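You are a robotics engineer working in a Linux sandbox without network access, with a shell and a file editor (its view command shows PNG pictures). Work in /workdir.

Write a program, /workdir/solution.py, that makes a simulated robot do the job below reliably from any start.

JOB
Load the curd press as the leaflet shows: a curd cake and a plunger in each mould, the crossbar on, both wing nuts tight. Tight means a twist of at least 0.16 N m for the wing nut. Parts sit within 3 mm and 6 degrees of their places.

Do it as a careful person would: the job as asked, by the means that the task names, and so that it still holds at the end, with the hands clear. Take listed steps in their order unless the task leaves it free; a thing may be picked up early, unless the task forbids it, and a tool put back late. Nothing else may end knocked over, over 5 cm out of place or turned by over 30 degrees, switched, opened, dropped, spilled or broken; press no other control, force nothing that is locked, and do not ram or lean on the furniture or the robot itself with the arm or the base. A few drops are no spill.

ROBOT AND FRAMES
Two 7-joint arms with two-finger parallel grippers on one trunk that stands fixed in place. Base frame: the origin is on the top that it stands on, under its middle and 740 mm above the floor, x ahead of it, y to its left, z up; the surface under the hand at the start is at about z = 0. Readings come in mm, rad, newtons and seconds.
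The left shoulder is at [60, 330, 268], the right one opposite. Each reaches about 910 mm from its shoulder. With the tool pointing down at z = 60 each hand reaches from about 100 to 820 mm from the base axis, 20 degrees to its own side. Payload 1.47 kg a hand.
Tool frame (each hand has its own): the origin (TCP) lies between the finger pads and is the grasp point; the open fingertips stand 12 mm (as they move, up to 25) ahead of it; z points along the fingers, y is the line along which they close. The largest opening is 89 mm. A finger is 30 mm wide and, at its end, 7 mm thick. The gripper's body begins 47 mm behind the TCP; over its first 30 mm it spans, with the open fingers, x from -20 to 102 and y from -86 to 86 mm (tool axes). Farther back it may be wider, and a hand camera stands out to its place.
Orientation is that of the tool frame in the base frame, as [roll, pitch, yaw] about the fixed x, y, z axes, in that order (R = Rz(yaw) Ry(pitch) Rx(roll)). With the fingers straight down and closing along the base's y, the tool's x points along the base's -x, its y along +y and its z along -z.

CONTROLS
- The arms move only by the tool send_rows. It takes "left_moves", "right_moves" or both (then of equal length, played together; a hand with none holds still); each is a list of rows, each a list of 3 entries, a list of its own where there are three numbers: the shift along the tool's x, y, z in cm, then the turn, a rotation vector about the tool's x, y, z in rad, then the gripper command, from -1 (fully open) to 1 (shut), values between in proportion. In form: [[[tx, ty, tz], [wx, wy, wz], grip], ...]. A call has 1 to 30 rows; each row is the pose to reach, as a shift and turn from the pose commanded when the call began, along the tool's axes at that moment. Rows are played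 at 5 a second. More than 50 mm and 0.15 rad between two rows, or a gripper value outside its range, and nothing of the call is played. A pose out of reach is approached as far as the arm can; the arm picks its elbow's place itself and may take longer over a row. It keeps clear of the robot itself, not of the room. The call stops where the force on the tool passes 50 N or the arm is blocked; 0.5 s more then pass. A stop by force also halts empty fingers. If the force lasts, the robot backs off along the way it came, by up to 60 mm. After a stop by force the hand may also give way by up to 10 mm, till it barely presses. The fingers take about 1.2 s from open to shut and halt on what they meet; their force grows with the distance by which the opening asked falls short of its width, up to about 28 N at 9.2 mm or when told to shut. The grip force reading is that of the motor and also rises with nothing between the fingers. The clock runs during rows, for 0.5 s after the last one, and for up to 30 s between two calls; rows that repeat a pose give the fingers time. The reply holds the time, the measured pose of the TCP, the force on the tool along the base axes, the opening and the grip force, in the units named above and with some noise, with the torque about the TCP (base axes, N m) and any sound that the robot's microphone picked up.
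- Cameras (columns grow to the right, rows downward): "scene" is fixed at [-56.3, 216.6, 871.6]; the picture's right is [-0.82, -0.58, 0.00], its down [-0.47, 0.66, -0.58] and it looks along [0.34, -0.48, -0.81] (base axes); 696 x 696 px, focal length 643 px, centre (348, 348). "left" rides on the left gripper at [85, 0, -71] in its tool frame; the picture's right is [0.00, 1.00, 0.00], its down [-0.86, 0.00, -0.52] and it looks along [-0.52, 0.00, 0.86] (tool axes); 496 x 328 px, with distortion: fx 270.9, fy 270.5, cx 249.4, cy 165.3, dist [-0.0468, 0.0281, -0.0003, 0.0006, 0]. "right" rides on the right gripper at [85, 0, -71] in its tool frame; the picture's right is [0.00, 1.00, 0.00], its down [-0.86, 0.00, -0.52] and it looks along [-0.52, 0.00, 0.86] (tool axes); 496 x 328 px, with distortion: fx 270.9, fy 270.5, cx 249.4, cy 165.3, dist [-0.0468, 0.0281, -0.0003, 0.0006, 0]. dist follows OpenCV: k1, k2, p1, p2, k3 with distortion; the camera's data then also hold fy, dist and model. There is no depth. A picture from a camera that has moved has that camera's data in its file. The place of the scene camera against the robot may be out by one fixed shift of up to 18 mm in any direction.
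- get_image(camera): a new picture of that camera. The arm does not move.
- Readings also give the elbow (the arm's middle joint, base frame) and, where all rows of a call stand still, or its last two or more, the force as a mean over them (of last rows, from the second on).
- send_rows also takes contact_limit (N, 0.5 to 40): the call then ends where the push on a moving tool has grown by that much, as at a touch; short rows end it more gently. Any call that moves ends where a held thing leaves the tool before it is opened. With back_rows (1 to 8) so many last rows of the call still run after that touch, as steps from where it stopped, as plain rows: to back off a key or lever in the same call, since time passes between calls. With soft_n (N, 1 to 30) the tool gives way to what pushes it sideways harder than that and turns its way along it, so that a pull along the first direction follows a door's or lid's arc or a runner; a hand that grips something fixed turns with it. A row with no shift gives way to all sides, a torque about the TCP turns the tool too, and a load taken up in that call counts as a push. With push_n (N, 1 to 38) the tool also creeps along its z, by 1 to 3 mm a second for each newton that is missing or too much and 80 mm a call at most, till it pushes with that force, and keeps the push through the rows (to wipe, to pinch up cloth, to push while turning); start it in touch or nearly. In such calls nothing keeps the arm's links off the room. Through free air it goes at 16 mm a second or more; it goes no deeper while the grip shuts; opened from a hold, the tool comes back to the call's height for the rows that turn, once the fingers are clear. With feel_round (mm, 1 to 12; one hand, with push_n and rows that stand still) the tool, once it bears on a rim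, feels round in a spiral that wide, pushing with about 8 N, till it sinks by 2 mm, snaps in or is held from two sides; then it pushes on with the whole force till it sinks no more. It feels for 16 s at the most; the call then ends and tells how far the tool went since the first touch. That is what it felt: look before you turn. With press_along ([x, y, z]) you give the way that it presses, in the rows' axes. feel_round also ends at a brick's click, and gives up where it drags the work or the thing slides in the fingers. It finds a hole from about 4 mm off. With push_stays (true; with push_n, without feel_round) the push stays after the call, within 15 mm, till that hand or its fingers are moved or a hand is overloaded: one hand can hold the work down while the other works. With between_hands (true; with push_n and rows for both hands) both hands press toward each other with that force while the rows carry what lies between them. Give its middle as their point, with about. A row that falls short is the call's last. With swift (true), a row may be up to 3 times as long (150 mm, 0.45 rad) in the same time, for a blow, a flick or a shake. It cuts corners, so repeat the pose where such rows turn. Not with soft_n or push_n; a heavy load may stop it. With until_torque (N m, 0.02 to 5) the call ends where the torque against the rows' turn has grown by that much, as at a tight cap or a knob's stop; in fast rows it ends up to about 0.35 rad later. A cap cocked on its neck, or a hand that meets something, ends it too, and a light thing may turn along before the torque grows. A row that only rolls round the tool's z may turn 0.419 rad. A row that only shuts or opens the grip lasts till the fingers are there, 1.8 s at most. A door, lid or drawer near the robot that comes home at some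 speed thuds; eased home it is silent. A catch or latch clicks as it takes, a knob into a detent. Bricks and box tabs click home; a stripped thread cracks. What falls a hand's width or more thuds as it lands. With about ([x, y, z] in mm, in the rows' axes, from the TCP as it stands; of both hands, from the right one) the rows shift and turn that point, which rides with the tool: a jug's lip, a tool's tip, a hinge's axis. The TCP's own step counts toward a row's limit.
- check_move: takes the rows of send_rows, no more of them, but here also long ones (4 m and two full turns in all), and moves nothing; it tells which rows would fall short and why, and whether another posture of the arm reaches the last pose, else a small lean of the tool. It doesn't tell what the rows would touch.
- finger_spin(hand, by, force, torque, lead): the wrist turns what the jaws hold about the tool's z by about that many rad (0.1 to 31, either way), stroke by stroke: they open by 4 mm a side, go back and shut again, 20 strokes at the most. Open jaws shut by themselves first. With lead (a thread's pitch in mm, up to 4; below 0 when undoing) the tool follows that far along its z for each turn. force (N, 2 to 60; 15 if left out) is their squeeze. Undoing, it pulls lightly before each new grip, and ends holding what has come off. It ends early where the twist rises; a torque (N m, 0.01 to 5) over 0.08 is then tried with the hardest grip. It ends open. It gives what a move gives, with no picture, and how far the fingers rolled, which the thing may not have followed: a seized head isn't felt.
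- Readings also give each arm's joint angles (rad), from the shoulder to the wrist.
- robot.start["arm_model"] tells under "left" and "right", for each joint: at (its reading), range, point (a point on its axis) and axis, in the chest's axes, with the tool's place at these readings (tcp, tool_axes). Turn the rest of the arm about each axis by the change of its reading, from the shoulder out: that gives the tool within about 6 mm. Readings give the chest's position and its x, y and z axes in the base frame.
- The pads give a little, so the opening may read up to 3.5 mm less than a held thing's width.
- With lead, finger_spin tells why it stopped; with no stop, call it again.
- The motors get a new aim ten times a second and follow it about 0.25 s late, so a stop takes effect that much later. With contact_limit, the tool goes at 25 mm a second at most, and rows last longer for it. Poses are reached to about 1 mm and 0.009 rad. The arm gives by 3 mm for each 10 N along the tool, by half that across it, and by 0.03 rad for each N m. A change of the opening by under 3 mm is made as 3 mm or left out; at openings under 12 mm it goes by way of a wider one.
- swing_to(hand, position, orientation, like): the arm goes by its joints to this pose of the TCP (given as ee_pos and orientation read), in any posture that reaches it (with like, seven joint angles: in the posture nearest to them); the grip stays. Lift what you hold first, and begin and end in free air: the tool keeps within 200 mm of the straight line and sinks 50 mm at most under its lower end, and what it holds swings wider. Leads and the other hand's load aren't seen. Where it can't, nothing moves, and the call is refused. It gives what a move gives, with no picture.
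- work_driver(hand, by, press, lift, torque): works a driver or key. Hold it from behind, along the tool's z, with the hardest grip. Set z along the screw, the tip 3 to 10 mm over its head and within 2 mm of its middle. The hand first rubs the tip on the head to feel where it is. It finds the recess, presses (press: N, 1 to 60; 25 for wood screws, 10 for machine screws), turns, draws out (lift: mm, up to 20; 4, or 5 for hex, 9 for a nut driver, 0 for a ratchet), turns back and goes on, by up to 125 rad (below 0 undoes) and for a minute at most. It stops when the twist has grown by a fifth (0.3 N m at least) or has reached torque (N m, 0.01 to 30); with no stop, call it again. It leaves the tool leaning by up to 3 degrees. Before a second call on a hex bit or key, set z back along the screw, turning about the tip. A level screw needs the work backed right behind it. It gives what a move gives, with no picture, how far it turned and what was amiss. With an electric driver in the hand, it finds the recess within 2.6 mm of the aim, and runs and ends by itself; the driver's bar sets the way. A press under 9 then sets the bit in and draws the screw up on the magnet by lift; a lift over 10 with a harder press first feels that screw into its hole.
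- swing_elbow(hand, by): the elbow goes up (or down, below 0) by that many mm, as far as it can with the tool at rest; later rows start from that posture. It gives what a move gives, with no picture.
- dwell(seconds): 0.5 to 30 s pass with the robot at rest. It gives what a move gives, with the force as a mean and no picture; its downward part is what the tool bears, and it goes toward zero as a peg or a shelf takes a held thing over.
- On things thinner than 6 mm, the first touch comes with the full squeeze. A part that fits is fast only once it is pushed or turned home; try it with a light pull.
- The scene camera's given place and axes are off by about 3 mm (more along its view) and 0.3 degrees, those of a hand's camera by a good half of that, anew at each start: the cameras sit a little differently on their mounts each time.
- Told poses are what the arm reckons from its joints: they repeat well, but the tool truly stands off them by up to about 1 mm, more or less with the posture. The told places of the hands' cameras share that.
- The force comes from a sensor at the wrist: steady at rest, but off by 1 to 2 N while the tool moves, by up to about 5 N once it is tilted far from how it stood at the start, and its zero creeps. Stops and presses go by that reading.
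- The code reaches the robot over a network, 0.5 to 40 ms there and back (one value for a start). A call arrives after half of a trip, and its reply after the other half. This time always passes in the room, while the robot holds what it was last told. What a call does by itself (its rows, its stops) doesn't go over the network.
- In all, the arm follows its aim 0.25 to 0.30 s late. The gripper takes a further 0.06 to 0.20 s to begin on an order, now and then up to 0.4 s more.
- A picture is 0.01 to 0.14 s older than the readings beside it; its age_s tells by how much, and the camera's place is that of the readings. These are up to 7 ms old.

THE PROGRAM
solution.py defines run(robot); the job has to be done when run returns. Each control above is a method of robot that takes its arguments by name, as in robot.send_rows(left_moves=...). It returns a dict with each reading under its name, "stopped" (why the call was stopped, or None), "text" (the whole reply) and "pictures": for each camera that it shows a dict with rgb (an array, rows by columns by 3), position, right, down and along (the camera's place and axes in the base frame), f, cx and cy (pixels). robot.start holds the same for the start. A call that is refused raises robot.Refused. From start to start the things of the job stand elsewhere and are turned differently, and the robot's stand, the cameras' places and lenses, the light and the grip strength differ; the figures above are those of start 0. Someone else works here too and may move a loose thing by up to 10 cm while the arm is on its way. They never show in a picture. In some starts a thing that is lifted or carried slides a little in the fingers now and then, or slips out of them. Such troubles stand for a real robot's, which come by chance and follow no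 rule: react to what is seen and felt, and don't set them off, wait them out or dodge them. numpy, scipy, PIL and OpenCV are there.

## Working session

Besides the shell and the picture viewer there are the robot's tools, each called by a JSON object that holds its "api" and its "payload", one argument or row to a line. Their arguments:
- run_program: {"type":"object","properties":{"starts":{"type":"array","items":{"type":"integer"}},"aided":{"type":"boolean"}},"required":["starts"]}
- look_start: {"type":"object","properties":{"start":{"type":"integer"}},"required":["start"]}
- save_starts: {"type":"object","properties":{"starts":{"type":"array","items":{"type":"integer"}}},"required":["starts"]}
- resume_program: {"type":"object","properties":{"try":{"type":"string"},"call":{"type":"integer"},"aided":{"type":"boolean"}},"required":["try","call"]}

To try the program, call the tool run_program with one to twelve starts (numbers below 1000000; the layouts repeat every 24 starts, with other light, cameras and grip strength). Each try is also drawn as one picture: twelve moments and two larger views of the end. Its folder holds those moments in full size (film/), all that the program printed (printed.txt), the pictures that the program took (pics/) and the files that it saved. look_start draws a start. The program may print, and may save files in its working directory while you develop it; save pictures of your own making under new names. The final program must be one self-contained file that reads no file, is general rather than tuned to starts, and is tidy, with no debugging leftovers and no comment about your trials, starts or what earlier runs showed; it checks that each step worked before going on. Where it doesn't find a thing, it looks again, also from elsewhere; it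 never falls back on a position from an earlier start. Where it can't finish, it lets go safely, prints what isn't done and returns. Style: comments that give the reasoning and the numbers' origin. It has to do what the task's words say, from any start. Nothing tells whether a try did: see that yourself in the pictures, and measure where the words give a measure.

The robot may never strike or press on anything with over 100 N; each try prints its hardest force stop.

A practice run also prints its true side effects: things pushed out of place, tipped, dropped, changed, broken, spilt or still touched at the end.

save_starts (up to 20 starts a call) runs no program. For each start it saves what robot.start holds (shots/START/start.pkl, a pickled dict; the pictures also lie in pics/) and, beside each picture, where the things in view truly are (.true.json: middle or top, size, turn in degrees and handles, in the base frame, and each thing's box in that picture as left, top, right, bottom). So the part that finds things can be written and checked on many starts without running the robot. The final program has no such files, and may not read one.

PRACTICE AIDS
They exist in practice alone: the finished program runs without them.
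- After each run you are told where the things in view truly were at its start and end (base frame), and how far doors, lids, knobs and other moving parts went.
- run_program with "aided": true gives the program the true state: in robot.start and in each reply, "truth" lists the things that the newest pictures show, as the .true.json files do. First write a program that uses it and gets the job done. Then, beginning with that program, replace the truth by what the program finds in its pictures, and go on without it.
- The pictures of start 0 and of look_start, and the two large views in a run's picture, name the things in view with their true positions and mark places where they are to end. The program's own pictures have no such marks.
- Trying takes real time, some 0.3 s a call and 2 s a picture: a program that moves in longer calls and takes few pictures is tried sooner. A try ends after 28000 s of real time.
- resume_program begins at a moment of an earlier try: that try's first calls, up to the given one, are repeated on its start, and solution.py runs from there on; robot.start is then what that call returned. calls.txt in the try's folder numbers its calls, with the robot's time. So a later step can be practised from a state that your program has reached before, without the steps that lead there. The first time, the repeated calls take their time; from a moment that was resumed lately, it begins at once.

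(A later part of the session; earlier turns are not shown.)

```bash
cd /workdir; cat src/a_head.py src/b_arm.py src/c_things.py
```

```text
"""Load the curd press: moulds, curd cakes, plungers, crossbar, wing nuts.

Lengths are in mm and angles in rad, in the base frame unless a name says otherwise.
"""
import collections
import contextlib
import functools
import itertools

import cv2
import numpy as np
from scipy import ndimage
from scipy.spatial.transform import Rotation

UP = np.array([0.0, 0.0, 1.0])


def unit(v):
    return v / np.maximum(np.linalg.norm(v, axis=-1, keepdims=True), 1e-9)


def wrap(angle, period=2 * np.pi):
    return (angle + period / 2) % period - period / 2


def turn(rotvec):
    return Rotation.from_rotvec(rotvec).as_matrix()


def turn_about(axis, angle):
    """Rotation matrices about x (0), y (1) or z (2), one for each angle."""
    angle = np.asarray(angle, float)
    i, j = (axis + 1) % 3, (axis + 2) % 3
    rot = np.zeros(angle.shape + (3, 3))
    rot[..., axis, axis] = 1
    rot[..., i, i] = rot[..., j, j] = np.cos(angle)
    rot[..., j, i] = np.sin(angle)
    rot[..., i, j] = -np.sin(angle)
    return rot


def frame(pos=(0, 0, 0), rot=None):
    pose = np.eye(4)
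    pose[:3, 3] = pos
    if rot is not None:
        pose[:3, :3] = rot
    return pose


def inverse(pose):
    return frame(-pose[:3, :3].T @ pose[:3, 3], pose[:3, :3].T)


def carry(pose, points):
    return np.asarray(points) @ pose[:3, :3].T + pose[:3, 3]


def raised(pose, by):
    return frame(by * UP) @ pose


def rolled(pose, angle):
    return pose @ frame(rot=turn_about(2, angle))


def standing(pos, yaw=0.0):
    return frame(pos, turn_about(2, yaw))


def pointing_down(pos, yaw):
    """A tool pose with the fingers down and the tool's x (the camera's side) at the bearing yaw."""
    return frame(pos, turn_about(2, yaw) @ np.diag([1.0, -1.0, -1.0]))


def yaw_of(pose):
    return np.arctan2(pose[1, 0], pose[0, 0])


def tilt_of(pose):
    return np.arccos(min(1.0, abs(pose[2, 2])))


# ---------------------------------------------------------------- the arms' geometry

# robot.start["arm_model"] with all joints at zero, measured from the shoulder: the arm then stands
# upright, joints 1, 3, 5, 7 turn about z and the others about y. The left arm is the right one's mirror image.
PIVOTS = np.array([[0, 0, 0], [0, 0, 0], [0, 0, 293], [52.5, 0, 293],
                   [-25, 0, 635.5], [-25, 0, 635.5], [-101, 0, 732.5]])
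TOOL_AT_ZERO = frame((-101, 0, 882.3), np.diag([-1.0, -1.0, 1.0]))

# The right arm's outline as capsules (link, end, end, radius), measured in pictures of the arm.
LINK_CAPSULES = [
    (0, (0, 0, -260), (0, 0, -113), 48), (1, (0, 0, -113), (0, 0, 0), 48), (1, (0, -8, 0), (0, 60, 0), 52),
    (2, (0, 82, -12), (0, 82, 105), 50), (2, (0, 80, 105), (0, 0, 110), 46), (2, (0, 0, 110), (0, 0, 200), 46),
    (3, (0, 0, 200), (52, 20, 293), 46), (3, (52, 25, 293), (52, -50, 293), 46),
    (4, (52, -70, 293), (-25, -70, 375), 44), (4, (-25, -70, 385), (-25, 0, 385), 42),
    (4, (-25, 0, 385), (-25, 0, 510), 42), (5, (-25, 0, 510), (-25, -60, 625), 40),
    (6, (-25, -55, 635), (-25, 15, 635), 42), (7, (-101, 0, 620), (-101, 0, 715), 44)]
# The same for the hand, in tool axes: body, the box on its back, camera; and the wide open fingers with their knuckles.
HAND_CAPSULES = [((3, -20, -125), (3, 20, -125), 38), ((4, -25, -78), (4, 25, -78), 34),
                 ((-38, 0, -108), (-38, 0, -90), 20), ((55, 0, -110), (93, 0, -82), 20)]
FINGER_CAPSULES = [((0, 70, -62), (0, 46, 2), 18), ((0, -70, -62), (0, -46, 2), 18)]
WIDE_OPEN = 89.6      # the opening that the command -1 stands for; it is linear down to 0 at +1
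# The camera mast between the arms: foot, pole and head.
MAST_CAPSULES = [((0, 0, 20), (0, 0, 50), 42), ((3, 0, 120), (-170, 0, 750), 24), ((-110, 0, 810), (-170, 0, 810), 70)]


def knuckle(opening):
    """The place in tool axes of a finger's knuckle, the hand's widest point, as measured in pictures."""
    return np.array([0, np.interp(opening, (0, 56, 89), (46, 70, 79)), np.interp(opening, (0, 56, 89), (-40, -52, -66))])


def balls(a, b, radius):
    """A capsule as a row of spheres (x, y, z, radius)."""
    count = int(np.ceil(np.linalg.norm(np.subtract(b, a)) / (0.9 * radius))) + 1
    return np.c_[np.linspace(a, b, count), np.full(count, radius)]


def gap_between(a, b):
    """The least gap between two sets of spheres, for each of the postures along the first axis."""
    pa, pb = a[..., :3], b[..., :3]
    square = (pa ** 2).sum(-1)[..., :, None] + (pb ** 2).sum(-1)[..., None, :] - 2 * pa @ np.swapaxes(pb, -1, -2)
    return (np.sqrt(np.maximum(square, 0)) - a[..., :, None, 3] - b[..., None, :, 3]).min((-1, -2))


MAST = np.vstack([balls(*capsule) for capsule in MAST_CAPSULES])


class Arm:
    """Forward and inverse kinematics of one arm, and the room that it takes up."""

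    def __init__(self, side, start):
        model = start["arm_model"][side]
        self.sense = np.array([-1 if side == "left" and i % 2 == 0 else 1 for i in range(7)])
        self.roll = np.eye(7)[6] * self.sense      # the joint motion that rolls the tool about its z
        self.shoulder = np.add(start["chest position"], model["point"][0])
        self.low, self.high = np.transpose(model["range"])
        rows = [(link, ball * (1, self.sense[0], 1, 1)) for link, *shape in LINK_CAPSULES for ball in balls(*shape)]
        rows += [(7, np.r_[carry(TOOL_AT_ZERO, ball[:3]), ball[3]])
                 for shape in HAND_CAPSULES + FINGER_CAPSULES for ball in balls(*shape)]
        self.link = np.array([link for link, _ in rows])
        self.shape = np.array([ball for _, ball in rows])
        # The way in which each sphere goes as the fingers open; theirs alone lie over 30 mm off the hand's middle.
        self.outward = np.outer((self.link == 7) * (abs(self.shape[:, 1]) > 30) * np.sign(self.shape[:, 1]), (0, 1, 0))

    def links(self, q):
        """Rotation and shift of links 0 to 7 for postures q (n by 7)."""
        q = np.atleast_2d(q) * self.sense
        rots = [np.tile(np.eye(3), (len(q), 1, 1))]
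        shifts = [np.tile(self.shoulder, (len(q), 1))]
        for i, pivot in enumerate(PIVOTS):
            rots.append(rots[-1] @ turn_about(1 if i % 2 else 2, q[:, i]))
            shifts.append(shifts[-1] + (rots[-2] - rots[-1]) @ pivot)
        return np.stack(rots, 1), np.stack(shifts, 1)

    def tool(self, q):
        rots, shifts = self.links(q)
        poses = np.tile(np.eye(4), (len(rots), 1, 1))
        poses[:, :3, :3], poses[:, :3, 3] = rots[:, 7], shifts[:, 7]
        return poses @ TOOL_AT_ZERO

    def spheres(self, q, opening=WIDE_OPEN):
        rots, shifts = self.links(q)
        centres = self.shape[:, :3] + self.outward * (knuckle(opening) - knuckle(WIDE_OPEN))
        centres = np.einsum("nsij,sj->nsi", rots[:, self.link], centres) + shifts[:, self.link]
        return np.concatenate([centres, np.broadcast_to(self.shape[:, 3:], centres.shape[:2] + (1,))], -1)

    def own_gap(self, spheres):
        """The gap from the hand and wrist to the arm's own column and upper arm, and from the arm to the mast."""
        link = self.link
        return np.minimum.reduce([gap_between(spheres[:, link >= 6], spheres[:, link <= 2]),
                                  gap_between(spheres[:, link == 4], spheres[:, link == 0]),
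                                  gap_between(spheres[:, link == 7], spheres[:, link == 3]),
                                  gap_between(spheres[:, link >= 3], MAST)])

    def stop_gap(self, q):
        return np.minimum(q - self.low, self.high - q).min(-1)

    def postures(self, pose, step=0.06):
        """All postures that put the tool at pose, with joint 7 tried in steps.

        Joint 7 fixes the wrist's centre, its distance from the shoulder fixes the elbow's bend, and the
        elbow must swivel to where the forearm is square to the axis of joint 6.
        """
        q7 = np.arange(self.low[6], self.high[6], step)
        rot6 = pose[:3, :3] @ TOOL_AT_ZERO[:3, :3].T @ turn_about(2, -q7)
        reach = pose[:3, 3] + rot6 @ (PIVOTS[5] - TOOL_AT_ZERO[:3, 3]) - self.shoulder
        upper, fore = PIVOTS[3], PIVOTS[4] - PIVOTS[3]
        bend = ((reach ** 2).sum(1) - upper @ upper - fore @ fore) / (2 * np.linalg.norm(upper) * np.linalg.norm(fore))
        q4 = np.arctan2(upper[0], upper[2]) - np.arctan2(fore[0], fore[2]) + np.arccos(np.clip(bend, -1, 1))
        rot4 = turn_about(1, q4)
        line = unit(upper + rot4 @ fore)
        normal = np.cross([0, 1, 0], line)
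        way, axis6 = unit(reach), rot6[:, :, 1]
        along = (way * axis6).sum(1)
        aside = axis6 - along[:, None] * way
        swivel = -(rot4[:, :, 2] * line).sum(1) * along / (
            (rot4[:, :, 2] * normal).sum(1) * np.linalg.norm(aside, axis=1) + 1e-12)
        valid = (abs(bend) < 1) & (abs(swivel) < 1)
        cos = np.clip(swivel, -1, 1)[:, None]
        found = []
        for side, flip in itertools.product((1, -1), (1, -1)):
            out = cos * unit(aside) + side * np.sqrt(1 - cos ** 2) * np.cross(way, unit(aside))
            rot3 = np.stack([way, out, np.cross(way, out)], 2) @ np.stack([line, normal, np.cross(line, normal)], 1)
            wrist = np.swapaxes(rot3 @ rot4, 1, 2) @ rot6
            found.append(np.c_[np.arctan2(flip * rot3[:, 1, 2], flip * rot3[:, 0, 2]),
                               flip * np.arccos(np.clip(rot3[:, 2, 2], -1, 1)),
                               np.arctan2(flip * rot3[:, 2, 1], -flip * rot3[:, 2, 0]), q4,
                               np.arctan2(-wrist[:, 0, 1], wrist[:, 1, 1]),
                               np.arctan2(-wrist[:, 2, 0], wrist[:, 2, 2]), q7][valid] * self.sense)
        q = np.vstack(found)
        return q[self.stop_gap(q) > 0]

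    def follow(self, q, poses):
        """Postures (poses by n by 7) that lead from each of q through the poses with the least joint motion,
        and whether each got there."""
        q, path, arrived = np.array(q, float, ndmin=2), [], True
        axes = np.array([[0, i % 2, 1 - i % 2] for i in range(7)]) * self.sense[:, None]
        for pose in poses:
            for _ in range(4):
                rots, shifts = self.links(q)
                tip = rots[:, 7] @ TOOL_AT_ZERO[:3, 3] + shifts[:, 7]
                spin = np.einsum("nkij,kj->nki", rots[:, :7], axes)
                pivot = np.einsum("nkij,kj->nki", rots[:, :7], PIVOTS) + shifts[:, :7]
                # 300 mm, a link's length, makes shifts and turns comparable.
                jac = np.concatenate([np.cross(spin, tip[:, None] - pivot) / 300, spin], 2)
                left = pose[:3, :3] @ np.swapaxes(rots[:, 7] @ TOOL_AT_ZERO[:3, :3], 1, 2)
                error = np.c_[(pose[:3, 3] - tip) / 300, Rotation.from_matrix(left).as_rotvec()]
                move = jac @ np.linalg.solve(np.swapaxes(jac, 1, 2) @ jac + 1e-4 * np.eye(6), error[..., None])
                q = q + np.clip(move[..., 0], -0.3, 0.3)
            arrived = arrived & (abs(error).max(1) < 0.003)
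            path.append(q)
        return np.array(path), arrived


# ---------------------------------------------------------------- the things and the hand as shapes

class Solid:
    """A block, rod or tube that stands upright in pose, for gaps and lines of sight."""

    def __init__(self, pose, half_x, half_y, bottom, top, is_round=False, bore=0):
        self.back = inverse(pose @ frame((0, 0, (bottom + top) / 2)))
        self.half, self.is_round, self.bore = np.array([half_x, half_y, (top - bottom) / 2]), is_round, bore

    def distance(self, points):
        local = carry(self.back, points)
        out = abs(local) - self.half
        if self.is_round:
            radius = np.hypot(local[..., 0], local[..., 1])
            wall = np.maximum(radius - self.half[0], self.bore - radius if self.bore else -np.inf)
            out = np.stack([wall, out[..., 2]], -1)
        return np.linalg.norm(np.maximum(out, 0), axis=-1) + np.minimum(out.max(-1), 0)

    def hides(self, points, eye):
        """Whether it lies between each point and the eye. It is shrunk so that it just clears its own edges,
        and a ray that only cuts a corner doesn't count, as rims are rounded by up to 3 mm."""
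        shrink = 0.15 - np.minimum(self.distance(points), 0)[:, None]
        half, start = self.half - shrink, carry(self.back, points)
        ray = carry(self.back, eye) - start + 1e-9
        cuts = (np.stack([-half, half]) - start) / ray
        enter, leave = np.maximum(cuts.min(0).max(1), 0), np.minimum(cuts.max(0).min(1), 1)
        if self.is_round:
            square = (ray[:, :2] ** 2).sum(1)
            nearest = -(start * ray)[:, :2].sum(1) / square
            miss = ((start + nearest[:, None] * ray)[:, :2] ** 2).sum(1)
            chord = np.sqrt(np.maximum(half[:, 0] ** 2 - miss, 0) / square)
            enter, leave = np.maximum(enter, nearest - chord), np.minimum(leave, nearest + chord)
            widest = miss + square * np.maximum((enter - nearest) ** 2, (leave - nearest) ** 2)
            leave = np.where(widest < (self.bore + 0.15) ** 2, 0, leave)
        return (leave - enter) * np.linalg.norm(ray, axis=1) > 3.1


def block(half_x, half_y, bottom, top, x=0):
    return x, (half_x, half_y, bottom, top)


def rod(radius, bottom, top, x=0, bore=0):
    return x, (radius, radius, bottom, top, True, bore)


def ring(radius, z, x=0, weight=1.0, bevel=0):
    """An edge is a function that gives its corners as seen from the eye, and a weight for how sharp it is.

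    A rounded rim (bevel is its radius, below 0 for a lower rim) shows where it turns away from the eye.
    """
    out = turn_about(2, np.linspace(0, 2 * np.pi, 73))[:, :, 0]

    def corners(eye):
        core = (x, 0, z - bevel) + (radius - abs(bevel)) * out
        view = eye - core
        return core + unit(abs(bevel * view[:, 2:]) * out + bevel * abs((view * out).sum(1, keepdims=True)) * UP) * abs(bevel)
    return corners, weight


def path(corners, weight=1.0):
    return (lambda eye: np.array(corners, float)), weight


def oblong(half_x, half_y, z, weight=1.0):
    return path([(half_x * i, half_y * j, z) for i, j in ((1, 1), (-1, 1), (-1, -1), (1, -1), (1, 1))], weight)


def flanks(low, high, x=0, weight=1.0):
    """The two lines where a rod or cone, given by (radius, z) at its ends, turns away from the eye."""
    def corners(eye, side):
        slope = (high[0] - low[0]) / (high[1] - low[1])
        reach = (low[0] + slope * (eye[2] - low[1])) / (np.hypot(eye[0] - x, eye[1]) + 1e-9)
        angle = np.arctan2(eye[1], eye[0] - x) + side * np.arccos(np.clip(reach, -1, 1))
        return np.array([(x + r * np.cos(angle), r * np.sin(angle), z) for r, z in (low, high)])
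    return [(functools.partial(corners, side=side), weight) for side in (1, -1)]


TRAY_TOP, SEAT_X, POST_X, POST_TOP = 26, 43, 100, 150
HEIGHT = {"press": TRAY_TOP, "leaflet": 0, "mould": 62, "cake": 42, "plunger": 52, "bar": 18, "nut": 21}
WING = np.array([(9.5, 0, 2.8), (15.8, 0, 5), (20.9, 0, 13), (19.6, 0, 20.8), (13, 0, 20.8), (7.6, 0, 11.6)])

# Each thing in its own frame (the middle of its foot, z up), as measured in the hand cameras' pictures.
SOLIDS = {
    "press": [block(125, 60, 0, 22), block(86, 51, 22, TRAY_TOP), rod(4, 22, POST_TOP, POST_X), rod(4, 22, POST_TOP, -POST_X)],
    "mould": [rod(30, 0, 62, bore=27)],
    "cake": [rod(25, 0, 42)],
    "plunger": [rod(26, 0, 9.6), rod(11.4, 9.6, 52)],
    "bar": [block(120, 16, 0, 18)],
    "nut": [rod(9.5, 0, 11), block(4, 1.6, 8, 21, 17), block(4, 1.6, 8, 21, -17)],
    "leaflet": [block(153, 210, -120, 0)]}
EDGES = {
    "press": [oblong(124.6, 59.5, 21.7), oblong(124.4, 59.3, 1.8, 0.3), oblong(83.6, 49.6, 30.2),
              *[edge for end in (1, -1) for edge in (ring(31.9, 29, end * SEAT_X, 0.4), ring(3, 149.7, end * POST_X, 2),
                                                     *flanks((3.85, 28), (3.85, 149), end * POST_X))]],
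    "mould": [ring(29.9, 61.7), ring(26.75, 61.7), ring(30, 0, weight=0.3), *flanks((29.7, 0), (29.7, 62), weight=0.6)],
    "cake": [ring(24.9, 41.6, bevel=3), ring(24.9, 0.6, weight=0.6, bevel=-3), *flanks((25, 3), (25, 39))],
    "plunger": [ring(26.1, 10, bevel=1), ring(25.7, 0, weight=0.5, bevel=-1), ring(11.5, 51.6, bevel=1.5), ring(11.4, 9.5),
                *flanks((11.4, 10), (11.4, 50))],
    "bar": [oblong(119.9, 15.9, 18), oblong(119.8, 15.75, 0.2), ring(4.5, 18, POST_X, 3), ring(4.5, 18, -POST_X, 3)],
    "nut": [ring(4, 11.1, weight=2), ring(4.3, 0, weight=2), ring(8, 11.1), ring(9.5, 0), *flanks((9.3, 0), (7.8, 11), weight=0.5),
            *[path(WING * (end, 1, 1) + (0, face, 0), 0.5) for end in (1, -1) for face in (1.6, -1.6)]],
    "leaflet": [oblong(153, 210, 0)]}
# How far from upright a part that has fallen can come to rest, on the level or across a board's edge.
FALLEN_TILTS = {"mould": (0.65, 1.57), "cake": (0.65, 1.57), "plunger": (1.9, 2.13), "bar": (1.57,), "nut": (1.7, 2.15, 3.14)}


class Thing:
    def __init__(self, kind, pose):
        self.kind, self.pose = kind, pose
        self.squash = np.ones(3)      # a soft thing's size along its axes, as shares of its size at rest

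    def point(self, share):
        """The point on its axis at that share of its height."""
        return carry(self.pose, (0, 0, share * HEIGHT[self.kind]))

    @property
    def tilt(self):
        return np.arccos(np.clip(self.pose[2, 2], -1, 1))

    @property
    def fallen(self):
        """Whether it is tipped over further than a part that stands on a board's edge."""
        return self.kind in FALLEN_TILTS and self.tilt > 0.45

    @property
    def edgewise(self):
        """Whether it is the bar, standing on its narrow side."""
        return self.kind == "bar" and self.fallen

    def lowest(self):
        return min(carry(self.pose, corners(np.array([1, 0, -3000])))[:, 2].min() for corners, _ in EDGES[self.kind])

    def solids(self):
        return [Solid(self.pose @ frame((x, 0, 0)), *shape) for x, shape in SOLIDS[self.kind]]

    def outline(self, eye, spacing):
        """Points along its edges, as far as it doesn't hide them itself: places and directions (own frame), weights."""
        own_eye, found = carry(inverse(self.pose), eye) / self.squash, []
        for corners, weight in EDGES[self.kind]:
            corners = corners(own_eye)
            steps = np.diff(corners, axis=0)
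            ends = np.cumsum(np.linalg.norm(steps, axis=1))
            count = max(int(ends[-1] / spacing), 2 * min(len(steps), 6))
            along = (np.arange(count) + 0.5) * ends[-1] / count
            piece = np.searchsorted(ends, along)
            ways = unit(steps[piece])
            found.append(np.c_[corners[piece + 1] - (ends[piece] - along)[:, None] * ways, ways, np.full(count, weight)])
        found = np.vstack(found)
        found = found[~hidden(found[:, :3], own_eye, Thing(self.kind, np.eye(4)).solids())]
        return found * np.r_[self.squash, self.squash, 1]


def tipped(kind, tilt):
    """The pose of a part that is tipped about its x, with its middle at the origin."""
    return frame(rot=turn_about(0, tilt)) @ frame((0, 0, -HEIGHT[kind] / 2))


def hidden(points, eye, solids):
    return np.any([np.zeros(len(points), bool)] + [solid.hides(points, eye) for solid in solids], 0)


def solids_of(things):
    return [solid for thing in things for solid in thing.solids()]


def fingertip(opening):
    """How far the fingertips stand ahead of the TCP: they swing on 50 mm links, from 12 (open) to 25."""
    return np.sqrt(50 ** 2 - ((opening - 22) / 2) ** 2) - 25


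def skin(xs, ys, zs):
    """Points on a box's faces, 8 mm apart at most."""
    axes = [np.linspace(a, b, int((b - a) / 8) + 2) for a, b in (xs, ys, zs)]
    points = np.stack(np.meshgrid(*axes), -1).reshape(-1, 3)
    return points[((points == points.min(0)) | (points == points.max(0))).any(1)]


def finger_parts(opening):
    """The fingers' tips, shanks and links in tool axes, as measured in pictures of the hand."""
    half, tip = opening / 2, fingertip(opening)
    link = np.linspace([0, half + 8, tip - 44], knuckle(opening), 4)
    parts = [skin((-15, 15), (half, half + 7), (tip - 10, tip)), skin((-15, 15), (half, half + 12), (tip - 45, tip - 10)),
             np.vstack([skin((-10, 10), (-7, 7), (-7, 7)) + centre for centre in link])]
    return parts + [part * (1, -1, 1) for part in parts]


# The rest of the hand: palm, body, the box on its back, the camera and its bracket, the wrist.
HAND_SKIN = np.vstack([skin((-22, 31), (-51, 51), (-55, -47)), skin((-31, 36), (-50, 50), (-100, -80)),
                       skin((-57, -32), (-16, 16), (-100, -80)), np.linspace((38, 0, -113), (80, 0, -87), 8),
                       skin((-13, 13), (-12, 12), (-13, 13)) @ turn([0, -0.54, 0]).T + (92, 0, -81),
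                       *[turn_about(2, np.arange(12) * np.pi / 6) @ (46, 0, z) for z in range(-260, -119, 20)]])


def least_gap(points, poses, obstacles):
    """The least gap between points that ride through the poses and the obstacles."""
    points = np.concatenate([carry(pose, points) for pose in poses])
    return min([solid.distance(points).min() for solid in obstacles], default=np.inf)


def hand_gap(poses, opening, obstacles):
    return least_gap(np.vstack([HAND_SKIN, *finger_parts(opening)]), poses, obstacles)
```

```bash
cd /workdir; cat src/d_sight.py src/e_search.py
```

```text
# ---------------------------------------------------------------- measuring things in pictures

class Picture:
    """One picture of a hand camera. mount corrects the camera's told place and is shared by all its pictures."""

    def __init__(self, data, mount, tool, opening, spheres):
        self.data, self.mount, self.tool = data, mount, tool
        self.told = frame(data["position"], Rotation.from_matrix(np.c_[data["right"], data["down"], data["along"]]).as_matrix())
        self.colour = cv2.GaussianBlur(np.asarray(data["rgb"], np.float32), (0, 0), 0.6)
        # Slopes as a share of the local brightness, so that an edge counts the same in light and in shade.
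        level = cv2.GaussianBlur(self.colour.mean(2), (0, 0), 3)[..., None] + 25
        self.slope = [cv2.Scharr(self.colour, cv2.CV_32F, *order, scale=1 / 32) / level for order in ((1, 0), (0, 1))]
        self.clear = self.mask(opening, spheres)

    @property
    def camera(self):
        return self.told @ frame(self.mount[:3], turn(self.mount[3:]))

    @property
    def eye(self):
        return self.camera[:3, 3]

    def project(self, points, camera=None):
        local = carry(inverse(self.camera if camera is None else camera), points)
        flat = np.clip(local[..., :2] / np.maximum(local[..., 2:], 1), -3, 3)
        square = (flat ** 2).sum(-1, keepdims=True)
        k1, k2, p1, p2, _ = self.data["dist"]
        bent = flat * (1 + k1 * square + k2 * square ** 2 + 2 * (flat @ (p2, p1))[..., None]) + square * (p2, p1)
        return bent * (self.data["f"], self.data["fy"]) + (self.data["cx"], self.data["cy"])

    def mask(self, opening, spheres):
        """1 where the picture shows the room, 0 on the fingers, the arms and the picture's border."""
        clear = np.ones(self.colour.shape[:2], np.uint8)
        for part in finger_parts(opening):
            cv2.fillConvexPoly(clear, cv2.convexHull(np.int32(self.project(carry(self.tool, part)))), 0)
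        for *centre, radius in spheres:
            way = centre - self.eye
            if way @ self.camera[:3, 2] > 0.5 * np.linalg.norm(way) > 0.6 * radius:
                across = unit(np.cross(way, self.camera[:3, 0]))
                rim = centre + radius * (turn(np.outer(np.arange(12) * np.pi / 6, unit(way))) @ across)
                cv2.fillConvexPoly(clear, cv2.convexHull(np.int32(self.project(rim))), 0)
        return np.float32(cv2.erode(clear, np.ones((7, 7), np.uint8), borderValue=0))

    def shows(self, points):
        return ndimage.map_coordinates(self.clear, self.project(points).T[::-1], order=1) > 0.99


def sample(image, pixels):
    return cv2.remap(image, np.float32(pixels), None, cv2.INTER_LINEAR)


def nudged(pose, by):
    return pose @ frame(by[:3], turn(by[3:]))


FAINT_EDGE = 0.03     # a slope per pixel, as a share of the brightness, that stands well out of the grain
PROFILE_STEP = 0.5    # pixels


class Trace:
    """A thing's outline laid on one picture, with the strength of edges to either side of each of its points."""

    def __init__(self, thing, picture, others, reach):
        self.picture, eye = picture, picture.eye
        scale = np.linalg.norm(thing.pose[:3, 3] - eye) / picture.data["f"]
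        outline = thing.outline(eye, 3 * scale)
        points = carry(thing.pose, outline[:, :3])
        seen = picture.shows(points) & ~hidden(points, eye, others)
        outline, points = outline[seen], points[seen]
        self.points, self.weight = outline[:, :3], outline[:, 6]
        if not len(points):
            return
        self.pixels = picture.project(points)
        way = unit(picture.project(carry(thing.pose, outline[:, :3] + 0.1 * outline[:, 3:6])) - self.pixels)
        self.normal = way[:, ::-1] * (1, -1)
        self.offsets = np.arange(-int(reach / scale) - 4, int(reach / scale) + 4.1, PROFILE_STEP)
        spots = self.pixels[:, None] + self.offsets[:, None] * self.normal[:, None]
        slope = np.stack([sum(sample(image, spots + k * way[:, None]) for k in (-1, 0, 1)) / 3 for image in picture.slope], -1)
        across, along = (np.sqrt((np.einsum("nscd,nd->nsc", slope, v) ** 2).mean(-1)) for v in (self.normal, way))
        # Only a peak of the slope that runs with the outline is an edge; a parabola gives its place.
        before, after = np.roll(across, 1, 1), np.roll(across, -1, 1)
        peak = (across > before) & (across >= after) & (sample(picture.clear, spots) > 0.99)
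        peak[:, [0, -1]] = False
        self.strength = peak * np.tanh(np.maximum(across - 1.5 * along, 0) / FAINT_EDGE) ** 2
        self.steepness = across
        self.place = self.offsets + PROFILE_STEP * peak * (after - before) / (2 * (2 * across - before - after) + 1e-9)

    def shift(self, pose, mount_by=np.zeros(6)):
        """How far each point moves along its normal with the thing at pose."""
        pixels = self.picture.project(carry(pose, self.points), nudged(self.picture.camera, mount_by))
        return ((pixels - self.pixels) * self.normal).sum(1)

    def support(self, shifts, blur):
        """For rows of shifts, the weighted sum of edge strength that the outline then lies on."""
        kernel = np.exp(-0.5 * ((self.offsets[:, None] - self.offsets) / blur) ** 2)
        spread = np.tanh(1.5 * self.strength @ kernel)
        column = np.clip(np.rint((shifts - self.offsets[0]) / PROFILE_STEP), 0, len(self.offsets) - 1).astype(int)
        return spread[np.arange(len(self.points)), column] @ self.weight

    def match(self, shift, blur):
        """The offset to the likeliest edge for each point, and the trust in it."""
        off = self.place - shift[:, None]
        trust = self.strength * np.exp(-0.5 * (off / blur) ** 2)
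        best = (trust * np.sqrt(self.steepness)).argmax(1)[:, None]
        return np.take_along_axis(off, best, 1)[:, 0], np.take_along_axis(trust, best, 1)[:, 0]


def measure(thing, pictures, spread, others=(), about=None, mount_spread=(0,) * 6):
    """Moves thing.pose to where its outline lies on the pictures' edges, and returns the share of it that does.

    spread is how far off the pose may be: shifts along, then turns round the axes of about (by default upright at its
    top, or its own if it has fallen). With mount_spread the camera's mount is corrected too, from several sides' pictures.
    """
    spread = np.r_[spread, mount_spread]
    if about is None:
        about = frame(thing.point(0.5), thing.pose[:3, :3]) if thing.fallen else frame(thing.point(1))
    offset = inverse(about) @ thing.pose
    size = max(abs(x) + max(shape[:4]) for x, shape in SOLIDS[thing.kind])
    random, found, share, whole = np.random.default_rng(0), np.zeros(12), 0, 0
    for reach, widths in ((2 * max(spread[:3]) + size * max(spread[3:6]), (1, 0.4, 0.16)), (1.5, ())):
        traces = [trace for trace in (Trace(thing, p, others, reach) for p in pictures) if len(trace.points) > 8]
        if not traces:
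            return 0
        # The unknowns count in units of their spread, so their prior is the unit matrix.
        slopes = [np.transpose([trace.shift(nudged(about, (found * spread + by)[:6]) @ offset, by[6:])
                                for by in np.diag(spread) / 100]) * 100 for trace in traces]
        step = np.zeros(12)
        for width in widths:
            tries = step + width * random.normal(size=(600, 12)) * (spread > 0) * (np.arange(600) > 0)[:, None]
            scores = sum(trace.support(tries @ slope.T, 0.7 + 0.3 * width * np.sqrt((slope ** 2).sum(1).mean()))
                         for trace, slope in zip(traces, slopes))
            step = tries[(scores / (scores.max() + 1e-9) - 0.005 * (tries ** 2).sum(1)).argmax()]
        slope, weight = np.vstack(slopes), np.concatenate([trace.weight for trace in traces])
        for blur in (2, 1.5, 1.2, 1, 0.8, 0.8):
            off, trust = np.hstack([trace.match(s @ step, blur) for trace, s in zip(traces, slopes)])
            pull = slope.T * (trust * weight)
            step = step + np.linalg.solve(pull @ slope + np.eye(12), pull @ off - found - step)
        whole = max(whole, weight.sum())      # a pose must not gain by hiding its faint edges
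        found, share = found + step, trust @ weight / whole
        thing.pose = nudged(about, (found * spread)[:6]) @ offset
        pictures[0].mount += (step * spread)[6:]
    return share


def measure_likeliest(thing, pictures, guesses, others, about=None):
    """Measure from each guess (pose, spread, doubt), and keep the fit whose share less its doubt is the best."""
    fits = []
    for pose, spread, doubt in guesses:
        thing.pose = pose
        share = measure(thing, pictures, spread, others, about)
        share *= thing.lowest() > -10      # a fit inside the table is none
        fits.append((share - doubt, share, thing.pose))
    _, share, thing.pose = max(fits, key=lambda fit: fit[0])
    return share


# ---------------------------------------------------------------- finding things

CELL = 2                              # the maps' grid, about one pixel of a picture taken from the survey height
MAP_X, MAP_Y = np.arange(20, 660, CELL), np.arange(-780, 780, CELL)     # what the hands reach in front of the trunk
BEARINGS = 12                         # classes of edge direction
# log(red / blue) of each thing's faces, with room for the cameras' colour casts: wood is warm, the table is below 0.
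WARMTH = {"press": (-0.05, 1.2), "bar": (0.33, 0.9), "plunger": (0.42, 1.2), "mould": (0.03, 0.55),
          "cake": (-0.05, 0.3), "nut": (-0.05, 0.45), "leaflet": (0, 0.5)}
LEAFLET_AT_REST = frame((0, 0, 133), turn_about(1, -np.pi / 3))         # its face leans back by 30 degrees


class Overhead:
    """The pictures laid on level planes: an edge at a plane's height falls on the same cells in all of them."""

    def __init__(self, pictures):
        self.pictures, self.planes = pictures, {}

    def plane(self, z):
        """For each bearing, a map of how surely (in percent) an edge runs that way at the height z."""
        if z not in self.planes:
            grid = np.stack(np.meshgrid(MAP_X[1::4] + CELL / 2, MAP_Y[1::4] + CELL / 2, [z], indexing="ij"), -1)[:, :, 0]
            edges, seen = 0, 0.3
            for picture in self.pictures:
                pixels = cv2.resize(np.float32(picture.project(grid)), None, fx=4, fy=4)
                flat, clear = sample(picture.colour, pixels), sample(picture.clear, pixels)
                slope = cv2.Scharr(flat, -1, 0, 1, scale=1 / 32) + 1j * cv2.Scharr(flat, -1, 1, 0, scale=1 / 32)
                # Squaring doubles the slope's angle, so that it doesn't matter which side is the brighter.
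                square = -(slope ** 2).mean(2) / (cv2.GaussianBlur(flat.mean(2), (0, 0), 3) + 25) ** 2
                size = abs(square) + 1e-9
                edges, seen = edges + clear * np.tanh(np.sqrt(size) / FAINT_EDGE) ** 2 * square / size, seen + clear
            ways = np.exp(-2j * np.pi * np.arange(BEARINGS) / BEARINGS).astype(np.complex64)
            self.planes[z] = [np.pad(np.int8(np.rint(100 * (edges / seen * way).real)), 130) for way in ways]
        return self.planes[z]

    def score(self, outline, pose):
        """The mean edge strength under an outline's level edges, with pose's origin put on each cell in turn."""
        points, ways = carry(pose, outline[:, :3]), outline[:, 3:6] @ pose[:3, :3].T
        use = (abs(ways[:, 2]) < 0.4) & (points[:, 2] < 100)
        cells = np.rint(points[use] / (CELL, CELL, 10)).astype(int)
        bearings = np.rint(np.arctan2(ways[use, 1], ways[use, 0]) / np.pi * BEARINGS).astype(int) % BEARINGS
        total = np.zeros((len(MAP_X), len(MAP_Y)), np.int16)
        for (i, j, k), bearing in zip(cells + (130, 130, 0), bearings):
            total += self.plane(10 * k)[bearing][i:i + len(MAP_X), j:j + len(MAP_Y)]
        return total / np.float32(100 * len(cells))

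    def guesses(self, kind, rest, floors, yaws):
        """The poses at which the outline scores best, each with its score."""
        size = max(abs(x) + max(shape[:2]) for x, shape in SOLIDS[kind])
        outline = Thing(kind, rest).outline(np.array([1, 0, 3000]), size / 7)
        poses = [standing((0, 0, floor), yaw) @ rest for floor in floors for yaw in yaws]
        best, which = np.zeros((len(MAP_X), len(MAP_Y)), np.float32), np.zeros((len(MAP_X), len(MAP_Y)), np.int16)
        for index, pose in enumerate(poses):
            score = self.score(outline, pose)
            np.putmask(which, score > best, index)
            np.maximum(best, score, out=best)
        peaks = np.argwhere((best == ndimage.maximum_filter(best, 11)) & (best > 0.4 * best.max() + 0.02))
        peaks = sorted(peaks, key=lambda cell: -best[tuple(cell)])[:150]
        return [(best[i, j], frame((MAP_X[i], MAP_Y[j], 0)) @ poses[which[i, j]]) for i, j in peaks]


@functools.lru_cache
def body_points(kind):
    """Points spread through a thing's body, in its own frame."""
    size = max(abs(x) + max(shape[:4]) for x, shape in SOLIDS[kind])
    points = np.random.default_rng(0).uniform(-size, size, (40000, 3))
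    depth = np.min([solid.distance(points) for solid in Thing(kind, np.eye(4)).solids()], 0)
    return points[(depth < -1) & (points[:, 2] > -15)][:200]


def colour_share(thing, pictures, others):
    """How much of the thing has its kind's colour in the pictures; ten misses at the outset mark down what hardly shows."""
    points, (low, high), fits = carry(thing.pose, body_points(thing.kind)), WARMTH[thing.kind], [np.zeros(10)]
    for picture in pictures:
        seen = picture.shows(points) & ~hidden(points, picture.eye, others)
        colour = sample(picture.colour, picture.project(points)[None])[0][seen] + 4
        warmth = np.log(colour[:, 0] / colour[:, 2])
        fits.append(np.clip(np.minimum(warmth - low, high - warmth) / 0.12 + 1, 0, 1))
    return np.concatenate(fits).mean()


def overlaps(thing, others):
    """Whether it stands in the room that one of the others takes up, their hollows included."""
    def inside(a, b):
        solids = [Solid(b.pose @ frame((x, 0, 0)), *shape[:5]) for x, shape in SOLIDS[b.kind]]
        return np.mean(np.min([solid.distance(carry(a.pose, body_points(a.kind))) for solid in solids], 0) < 0) > 0.15
    return any(inside(thing, other) or inside(other, thing) for other in others)


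def resting(kind, tilt):
    if kind == "leaflet":
        return LEAFLET_AT_REST
    return raised(tipped(kind, tilt), -Thing(kind, tipped(kind, tilt)).lowest()) if tilt else np.eye(4)


def search(view, kind, known, fixtures, fallen_too=False):
    """Things of a kind apart from the known ones, the likeliest first, each with a mark from 0 to 1."""
    floors = (0,) if kind in ("press", "leaflet") else (0, 10, 20)
    others, marked, found = solids_of(known) + fixtures, [], []
    for tilt in (0, *FALLEN_TILTS.get(kind, ()) * fallen_too):
        # The yaw's step moves a thing's ends by 5 mm, an edge's width on the maps; half a turn changes nothing that stands.
        count = {"press": 80, "bar": 76, "leaflet": 132, "nut": 14}.get(kind, 1)
        half, count = (np.pi, 32) if tilt and kind != "bar" else (np.pi / 2, count)
        yaws, rough = np.linspace(-half, half, count, endpoint=False), []
        for score, pose in view.guesses(kind, resting(kind, tilt), floors, yaws):
            thing = Thing(kind, pose)
            if not overlaps(thing, known) and least_gap(thing.point(0.5)[None], [np.eye(4)], fixtures) > 8:
                rough.append((score * colour_share(thing, view.pictures, others), thing))
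        for _, thing in sorted(rough, key=lambda pair: -pair[0])[:8]:
            share = measure(thing, view.pictures, SEARCH_SPREAD["fallen" if tilt and kind != "bar" else kind], others)
            marked.append((share * colour_share(thing, view.pictures, others) - 0.05 * thing.fallen, thing))
    for mark, thing in sorted(marked, key=lambda pair: -pair[0]):
        if not overlaps(thing, known + [other for _, other in found]):
            found.append((mark, thing))
    return found


SEARCH_SPREAD = {"press": (3, 3, 0, 0, 0, 0.02), "leaflet": (4, 15, 2, 0, 0.02, 0.02), "bar": (3, 3, 5, 0.02, 0.02, 0.02),
                 "mould": (3, 3, 4, 0.15, 0.15, 0), "cake": (3, 3, 4, 0.15, 0.15, 0), "plunger": (3, 3, 4, 0.1, 0.1, 0),
                 "nut": (2, 2, 4, 0.03, 0.03, 0.15), "fallen": (3, 4, 3, 0.12, 0.12, 0)}
```

```bash
cd /workdir; cat src/f_motion.py
```

```text
# ---------------------------------------------------------------- moving an arm

OWN_GAP = 20          # the robot halts a row at about this gap in the sphere model
CRUISE_FLOOR = 170    # between places, hands and loads stay above the press's posts (150 high)
UNSEEN_TOP = 270      # where it hasn't looked, the program takes the room as filled up to the leaflet's height
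LOAD_TILT = 1.1       # how far a hand with a load may lean
YAWS, FINE_YAWS = np.radians(np.arange(0, 360, 30)), np.radians(np.arange(0, 360, 15))
CAMERA_PLACE = (85, 0, -71)


class Trouble(Exception):
    """A step did not work out; it may be tried again."""


class Missing(Trouble):
    """A thing is not where it was believed to be, so the table has to be looked over anew."""


def between(start, goal, stride):
    """Poses on the straight way to goal, at most stride mm and 0.1 rad apart."""
    step = inverse(start) @ goal
    rotvec = Rotation.from_matrix(step[:3, :3]).as_rotvec()
    count = int(max(np.linalg.norm(step[:3, 3]) / stride, np.linalg.norm(rotvec) / 0.1)) + 1
    return [start @ frame(step[:3, 3] * k / count, turn(rotvec * k / count)) for k in range(1, count + 1)]


def apart(a, b):
    """How far two poses differ in mm, with a turn counted at 100 mm from its axis."""
    step = inverse(a) @ b
    return max(np.linalg.norm(step[:3, 3]), 100 * Rotation.from_matrix(step[:3, :3]).magnitude())


def effort(a, b, loaded=False):
    """The joint motion between postures; the last joint's counts less, as it only rolls the hand.

    Bending the wrist over to its other side swings the hand up level, which is not done with a load.
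    """
    flip = np.where((a[..., 5] * b[..., 5] < 0) & (abs(a - b)[..., 5] > 1.7), np.inf if loaded else 1, 0)
    return np.linalg.norm((a - b) * [1, 1, 1, 1, 1, 1, 0.5], axis=-1) + flip


class Hand:
    """One arm with its gripper and camera. Both hands share the readings and the list of tall obstacles."""

    def __init__(self, robot, side, readings, tall):
        self.robot, self.side, self.readings, self.tall = robot, side, readings, tall
        self.arm, self.other = Arm(side, robot.start), None
        self.aim, self.opening = self.pose, WIDE_OPEN      # as last commanded
        self.load = np.zeros((0, 4))                       # spheres round what it holds, in tool axes
        self.slipped_at = None                             # where the robot last felt its load go
        self.mount, self.calibrated, self.parked = np.zeros(6), False, False
        self.random = np.random.default_rng(0)

    def call(self, control, **arguments):
        try:
            reply = getattr(self.robot, control)(**arguments)
        except self.robot.Refused as refusal:
            raise Trouble(f"{control} was refused ({refusal})")
        self.readings.update(reply)
        if "left the tool" in (reply.get("stopped") or ""):
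            self.slipped_at = self.pose[:3, 3]
        return reply

    def reading(self, name):
        return np.array(self.readings[f"{self.side}_{name}"], float)

    @property
    def pose(self):
        return frame(self.reading("ee_pos"), Rotation.from_euler("xyz", self.reading("orientation")).as_matrix())

    @property
    def joints(self):
        return self.reading("joint angles")

    @property
    def width(self):
        return float(self.reading("gripper_width"))

    @property
    def spheres(self):
        return self.arm.spheres(self.joints)[0]

    def look(self):
        """A picture, once the arm has come to rest: pictures are up to 0.14 s older than the readings."""
        self.call("dwell", seconds=0.5)
        data = self.call("get_image", camera=self.side)["pictures"][self.side]
        in_view = np.vstack([self.spheres[self.arm.link < 7], self.other.spheres, MAST])
        return Picture(data, self.mount, self.pose, self.width, in_view)

    # ---- rows

    def play(self, poses, **options):
        """Send the poses as rows, and return why the call stopped, if it did."""
        grip = float(np.clip(1 - 2 * self.opening / WIDE_OPEN, -1, 1))
        steps = [inverse(self.aim) @ pose for pose in poses]
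        rows = [[(step[:3, 3] / 10).tolist(), Rotation.from_matrix(step[:3, :3]).as_rotvec().tolist(), grip] for step in steps]
        stopped = self.call("send_rows", **{self.side + "_moves": rows}, **options)["stopped"] or ""
        if "row's line" in stopped:      # after a touch the command stays on its line, as far as the tool got
            self.aim = min(between(self.aim, poses[-1], 0.2), key=lambda pose: np.linalg.norm((pose - self.pose)[:3, 3]))
        else:
            self.aim = self.pose if stopped or apart(self.pose, poses[-1]) > 2.5 else poses[-1]
        return stopped

    def line(self, goal, stride=20, **options):
        """Go straight toward goal, by stride mm a row, and return how far short of it the tool ended.

        The robot also stops where it believes the load lost. With a lightly held cake that is often a false
        alarm, and the next picture tells; so the move goes on.
        """
        for _ in range(8):
            poses = between(self.aim, goal, stride)
            stopped = self.play(poses[:30], **options)
            if "left the tool" not in stopped and (stopped or apart(self.aim, goal) < 1e-3 or apart(self.aim, poses[0]) < 1):
                break
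        return apart(self.aim, goal)

    def go(self, goal, stride=20):
        """A straight move through free air, which has to arrive."""
        if self.line(goal, stride) > 2.5:
            raise Trouble(f"the {self.side} hand did not get through to {goal[:3, 3].round()}")

    def rise(self, height):
        """Straight up to that height, or as far as the arm gets."""
        if self.aim[2, 3] < height:
            self.line(raised(self.aim, min(30, height - self.aim[2, 3])), 6)
            self.line(raised(self.aim, height - self.aim[2, 3]))

    def grip(self, opening):
        self.opening = min(opening, WIDE_OPEN)
        if self.play([self.aim]):
            self.play([self.aim])

    def grip_softly(self, opening):
        """Close on something soft. Fingers that halt on it early go on to hunt for their force, squeezing and letting
        go by turns; so they are opened and closed anew until they stay at rest."""
        wide = self.opening
        for _ in range(12):
            self.opening = opening
            restless, width = self.play([self.aim]) or abs(self.width - opening) > 2, self.width
            for _ in range(3):
                restless = restless or abs(self.call("dwell", seconds=0.5)[self.side + "_gripper_width"] - width) > 0.8
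            if not restless:
                return
            self.grip(wide)

    def roll(self, angle, stride, **options):
        """Roll about the tool's z, in the long rows that are allowed for that."""
        return self.play([rolled(self.aim, by) for by in np.linspace(0, angle, int(abs(angle) / stride) + 2)[1:]], **options)

    # ---- swings

    def slack(self, q, cruising=True, opening=WIDE_OPEN):
        """By how many mm the postures q beat the wanted gaps; below 0 they don't.

        Unless cruising, the hand and its load are left to the finer check against the things' solids.
        """
        arm = self.arm
        spheres, tools = arm.spheres(q, opening), arm.tool(q)
        held = np.tile(self.load, (len(tools), 1, 1))
        held[..., :3] = np.einsum("nij,sj->nsi", tools[:, :3, :3], self.load[:, :3]) + tools[:, None, :3, 3]
        outer = np.concatenate([spheres[:, arm.link == 7], held], 1)
        swept = spheres[:, (arm.link >= 3) & (arm.link < 7)]
        gaps = [arm.own_gap(spheres) - OWN_GAP, 500 * (arm.stop_gap(q) - 0.04),
                gap_between(spheres[:, arm.link >= 3], self.other.spheres) - OWN_GAP,
                (spheres[..., 2] - spheres[..., 3])[:, (arm.link == 3) | (arm.link == 4)].min(1) - UNSEEN_TOP - 25]
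        if cruising:
            swept = np.concatenate([swept, outer], 1)
            gaps += [gap_between(outer, part) - OWN_GAP for part in (spheres[:, arm.link <= 2], self.other.spheres, MAST)]
        gaps.append((swept[..., 2] - swept[..., 3]).min(1) - CRUISE_FLOOR + (0 if cruising else 30))
        gaps += [(solid.distance(swept[..., :3]) - swept[..., 3]).min(1) - 25 for solid in self.tall]
        if len(self.load):
            gaps.append(200 * (-tools[:, 2, 2] - np.cos(LOAD_TILT)))
        return np.minimum.reduce(gaps)

    def route(self, goal, shunned):
        """Postures that lead to goal by straight lines in joint space: two trees that grow toward each other."""
        start, slack = self.joints, functools.partial(self.slack, opening=self.width + 6)
        least = min(0, slack(np.array([start, goal])).min()) - 2
        shunned = [(q, 0.5 * min(1, effort(q, start), effort(q, goal))) for q in shunned]

        def is_clear(a, b):
            q = np.linspace(a, b, int(abs(b - a).max() / 0.06) + 2)
            return (all(effort(q, bad).min() >= room for bad, room in shunned)
                    and slack(q[len(q) // 2][None])[0] >= least and slack(q).min() >= least)

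        if is_clear(start, goal):
            return [start, goal]
        trees = [[[start]], [[goal]]]
        for attempt in range(1500):
            grown, other = trees[attempt % 2], trees[1 - attempt % 2]
            aim = start + self.random.random(7) * (goal - start) + self.random.normal(0, 0.25 + attempt / 1000, 7)
            aim = np.clip(aim, self.arm.low + 0.1, self.arm.high - 0.1)
            branch = min(grown, key=lambda path: np.linalg.norm(path[-1] - aim))
            aim = branch[-1] + (aim - branch[-1]) * min(1, 1.0 / np.linalg.norm(aim - branch[-1]))
            if not is_clear(branch[-1], aim):
                continue
            grown.append(branch + [aim])
            partner = min(other, key=lambda path: np.linalg.norm(path[-1] - aim))
            if is_clear(aim, partner[-1]):
                path = (grown[-1] + partner[::-1])[::-1 if attempt % 2 else 1]
                corners, at = [start], 0
                while at < len(path) - 1:
                    at = next(i for i in range(len(path) - 1, at, -1) if i == at + 1 or is_clear(path[at], path[i]))
                    corners.append(path[at])
                return corners
        raise Trouble(f"no clear way for the {self.side} arm")

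    def hops(self, corners):
        """The route cut into hops over which the tool bows out by 40 mm at most, so that swing_to takes them as they are."""
        for a, b in itertools.pairwise(corners):
            first, middle, last = self.arm.tool(np.linspace(a, b, 3))[:, :3, 3]
            count = max(abs(b - a).max() / 1.2, np.sqrt(np.linalg.norm(middle - (first + last) / 2) / 40))
            yield from np.linspace(a, b, int(count) + 2)[1:]

    def hop(self, q):
        """One swing_to; False if the robot refuses it."""
        pose = self.arm.tool(q)[0]
        for _ in range(5):
            try:
                stopped = self.call("swing_to", hand=self.side, position=pose[:3, 3].tolist(), like=q.tolist(),
                                    orientation=Rotation.from_matrix(pose[:3, :3]).as_euler("xyz").tolist())["stopped"]
            except Trouble:      # it may stand too near itself for a swing: rows can still lead out of that
                self.line(between(self.aim, pose, 25)[0])
                return False
            self.aim = self.pose if stopped else pose
            if not stopped:
                return True
            if "left the tool" not in stopped:
                break
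        raise Trouble(f"the {self.side} arm was {stopped}")

    def swing(self, goal):
        """Take the arm to the posture goal; round a posture that the robot refuses it tries another route."""
        self.parked, shunned = False, []
        for _ in range(6):
            refused = next((q for q in self.hops(self.route(goal, shunned)) if not self.hop(q)), None)
            if refused is None:
                return
            shunned.append(refused)
        raise Trouble(f"the {self.side} arm finds no way")

    def ways(self, poses, opening=WIDE_OPEN):
        """The postures at poses[0] from which rows get through all of poses, with a cost for tight ones."""
        arm = self.arm
        q = arm.postures(poses[-1], 0.12)
        if len(q):
            q = q[self.slack(q, len(poses) == 1, opening) >= 0]
        if not len(q):
            return q, np.zeros(0)
        path, arrived = arm.follow(q, poses[::-1])
        slack = np.min([self.slack(postures, False, opening) for postures in path] + [self.slack(path[-1], True, opening)], 0)
        room = np.min([arm.own_gap(arm.spheres(postures, opening)) for postures in path[[0, -1]]], 0) - OWN_GAP
        cost = np.maximum(0, 25 - room) / 8 + 8 * np.maximum(0, 0.3 - arm.stop_gap(path).min(0))
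        return path[-1][arrived & (slack >= 0)], cost[arrived & (slack >= 0)]

    def choices(self, columns):
        """For columns of poses, each with a cost of its own: all their ways as postures, costs and column numbers."""
        found = [(np.zeros((0, 7)), np.zeros(0), np.zeros(0, int))]
        for number, (poses, own_cost) in enumerate(columns):
            q, cost = self.ways(poses)
            found.append((q, cost + own_cost, np.full(len(q), number)))
        return [np.concatenate(part) for part in zip(*found)]

    def reach(self, columns):
        """Swing to the top of the column that is the easiest to get through, and return that column's poses."""
        q, cost, number = self.choices(columns)
        cost = cost + effort(q, self.joints, len(self.load))
        if not np.isfinite(cost).any():
            raise Trouble(f"the {self.side} arm has no room there")
        self.swing(q[cost.argmin()])
        return columns[number[cost.argmin()]][0]

    def park(self):
        """Out to its own side and high up, where the arm hides nothing and is in nobody's way."""
        if not self.parked:
            place = self.arm.shoulder + (110, np.copysign(310, self.arm.shoulder[1]), 150)
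            self.reach([([pointing_down(place, yaw)], 0) for yaw in YAWS[::3]])
            self.parked = True
```

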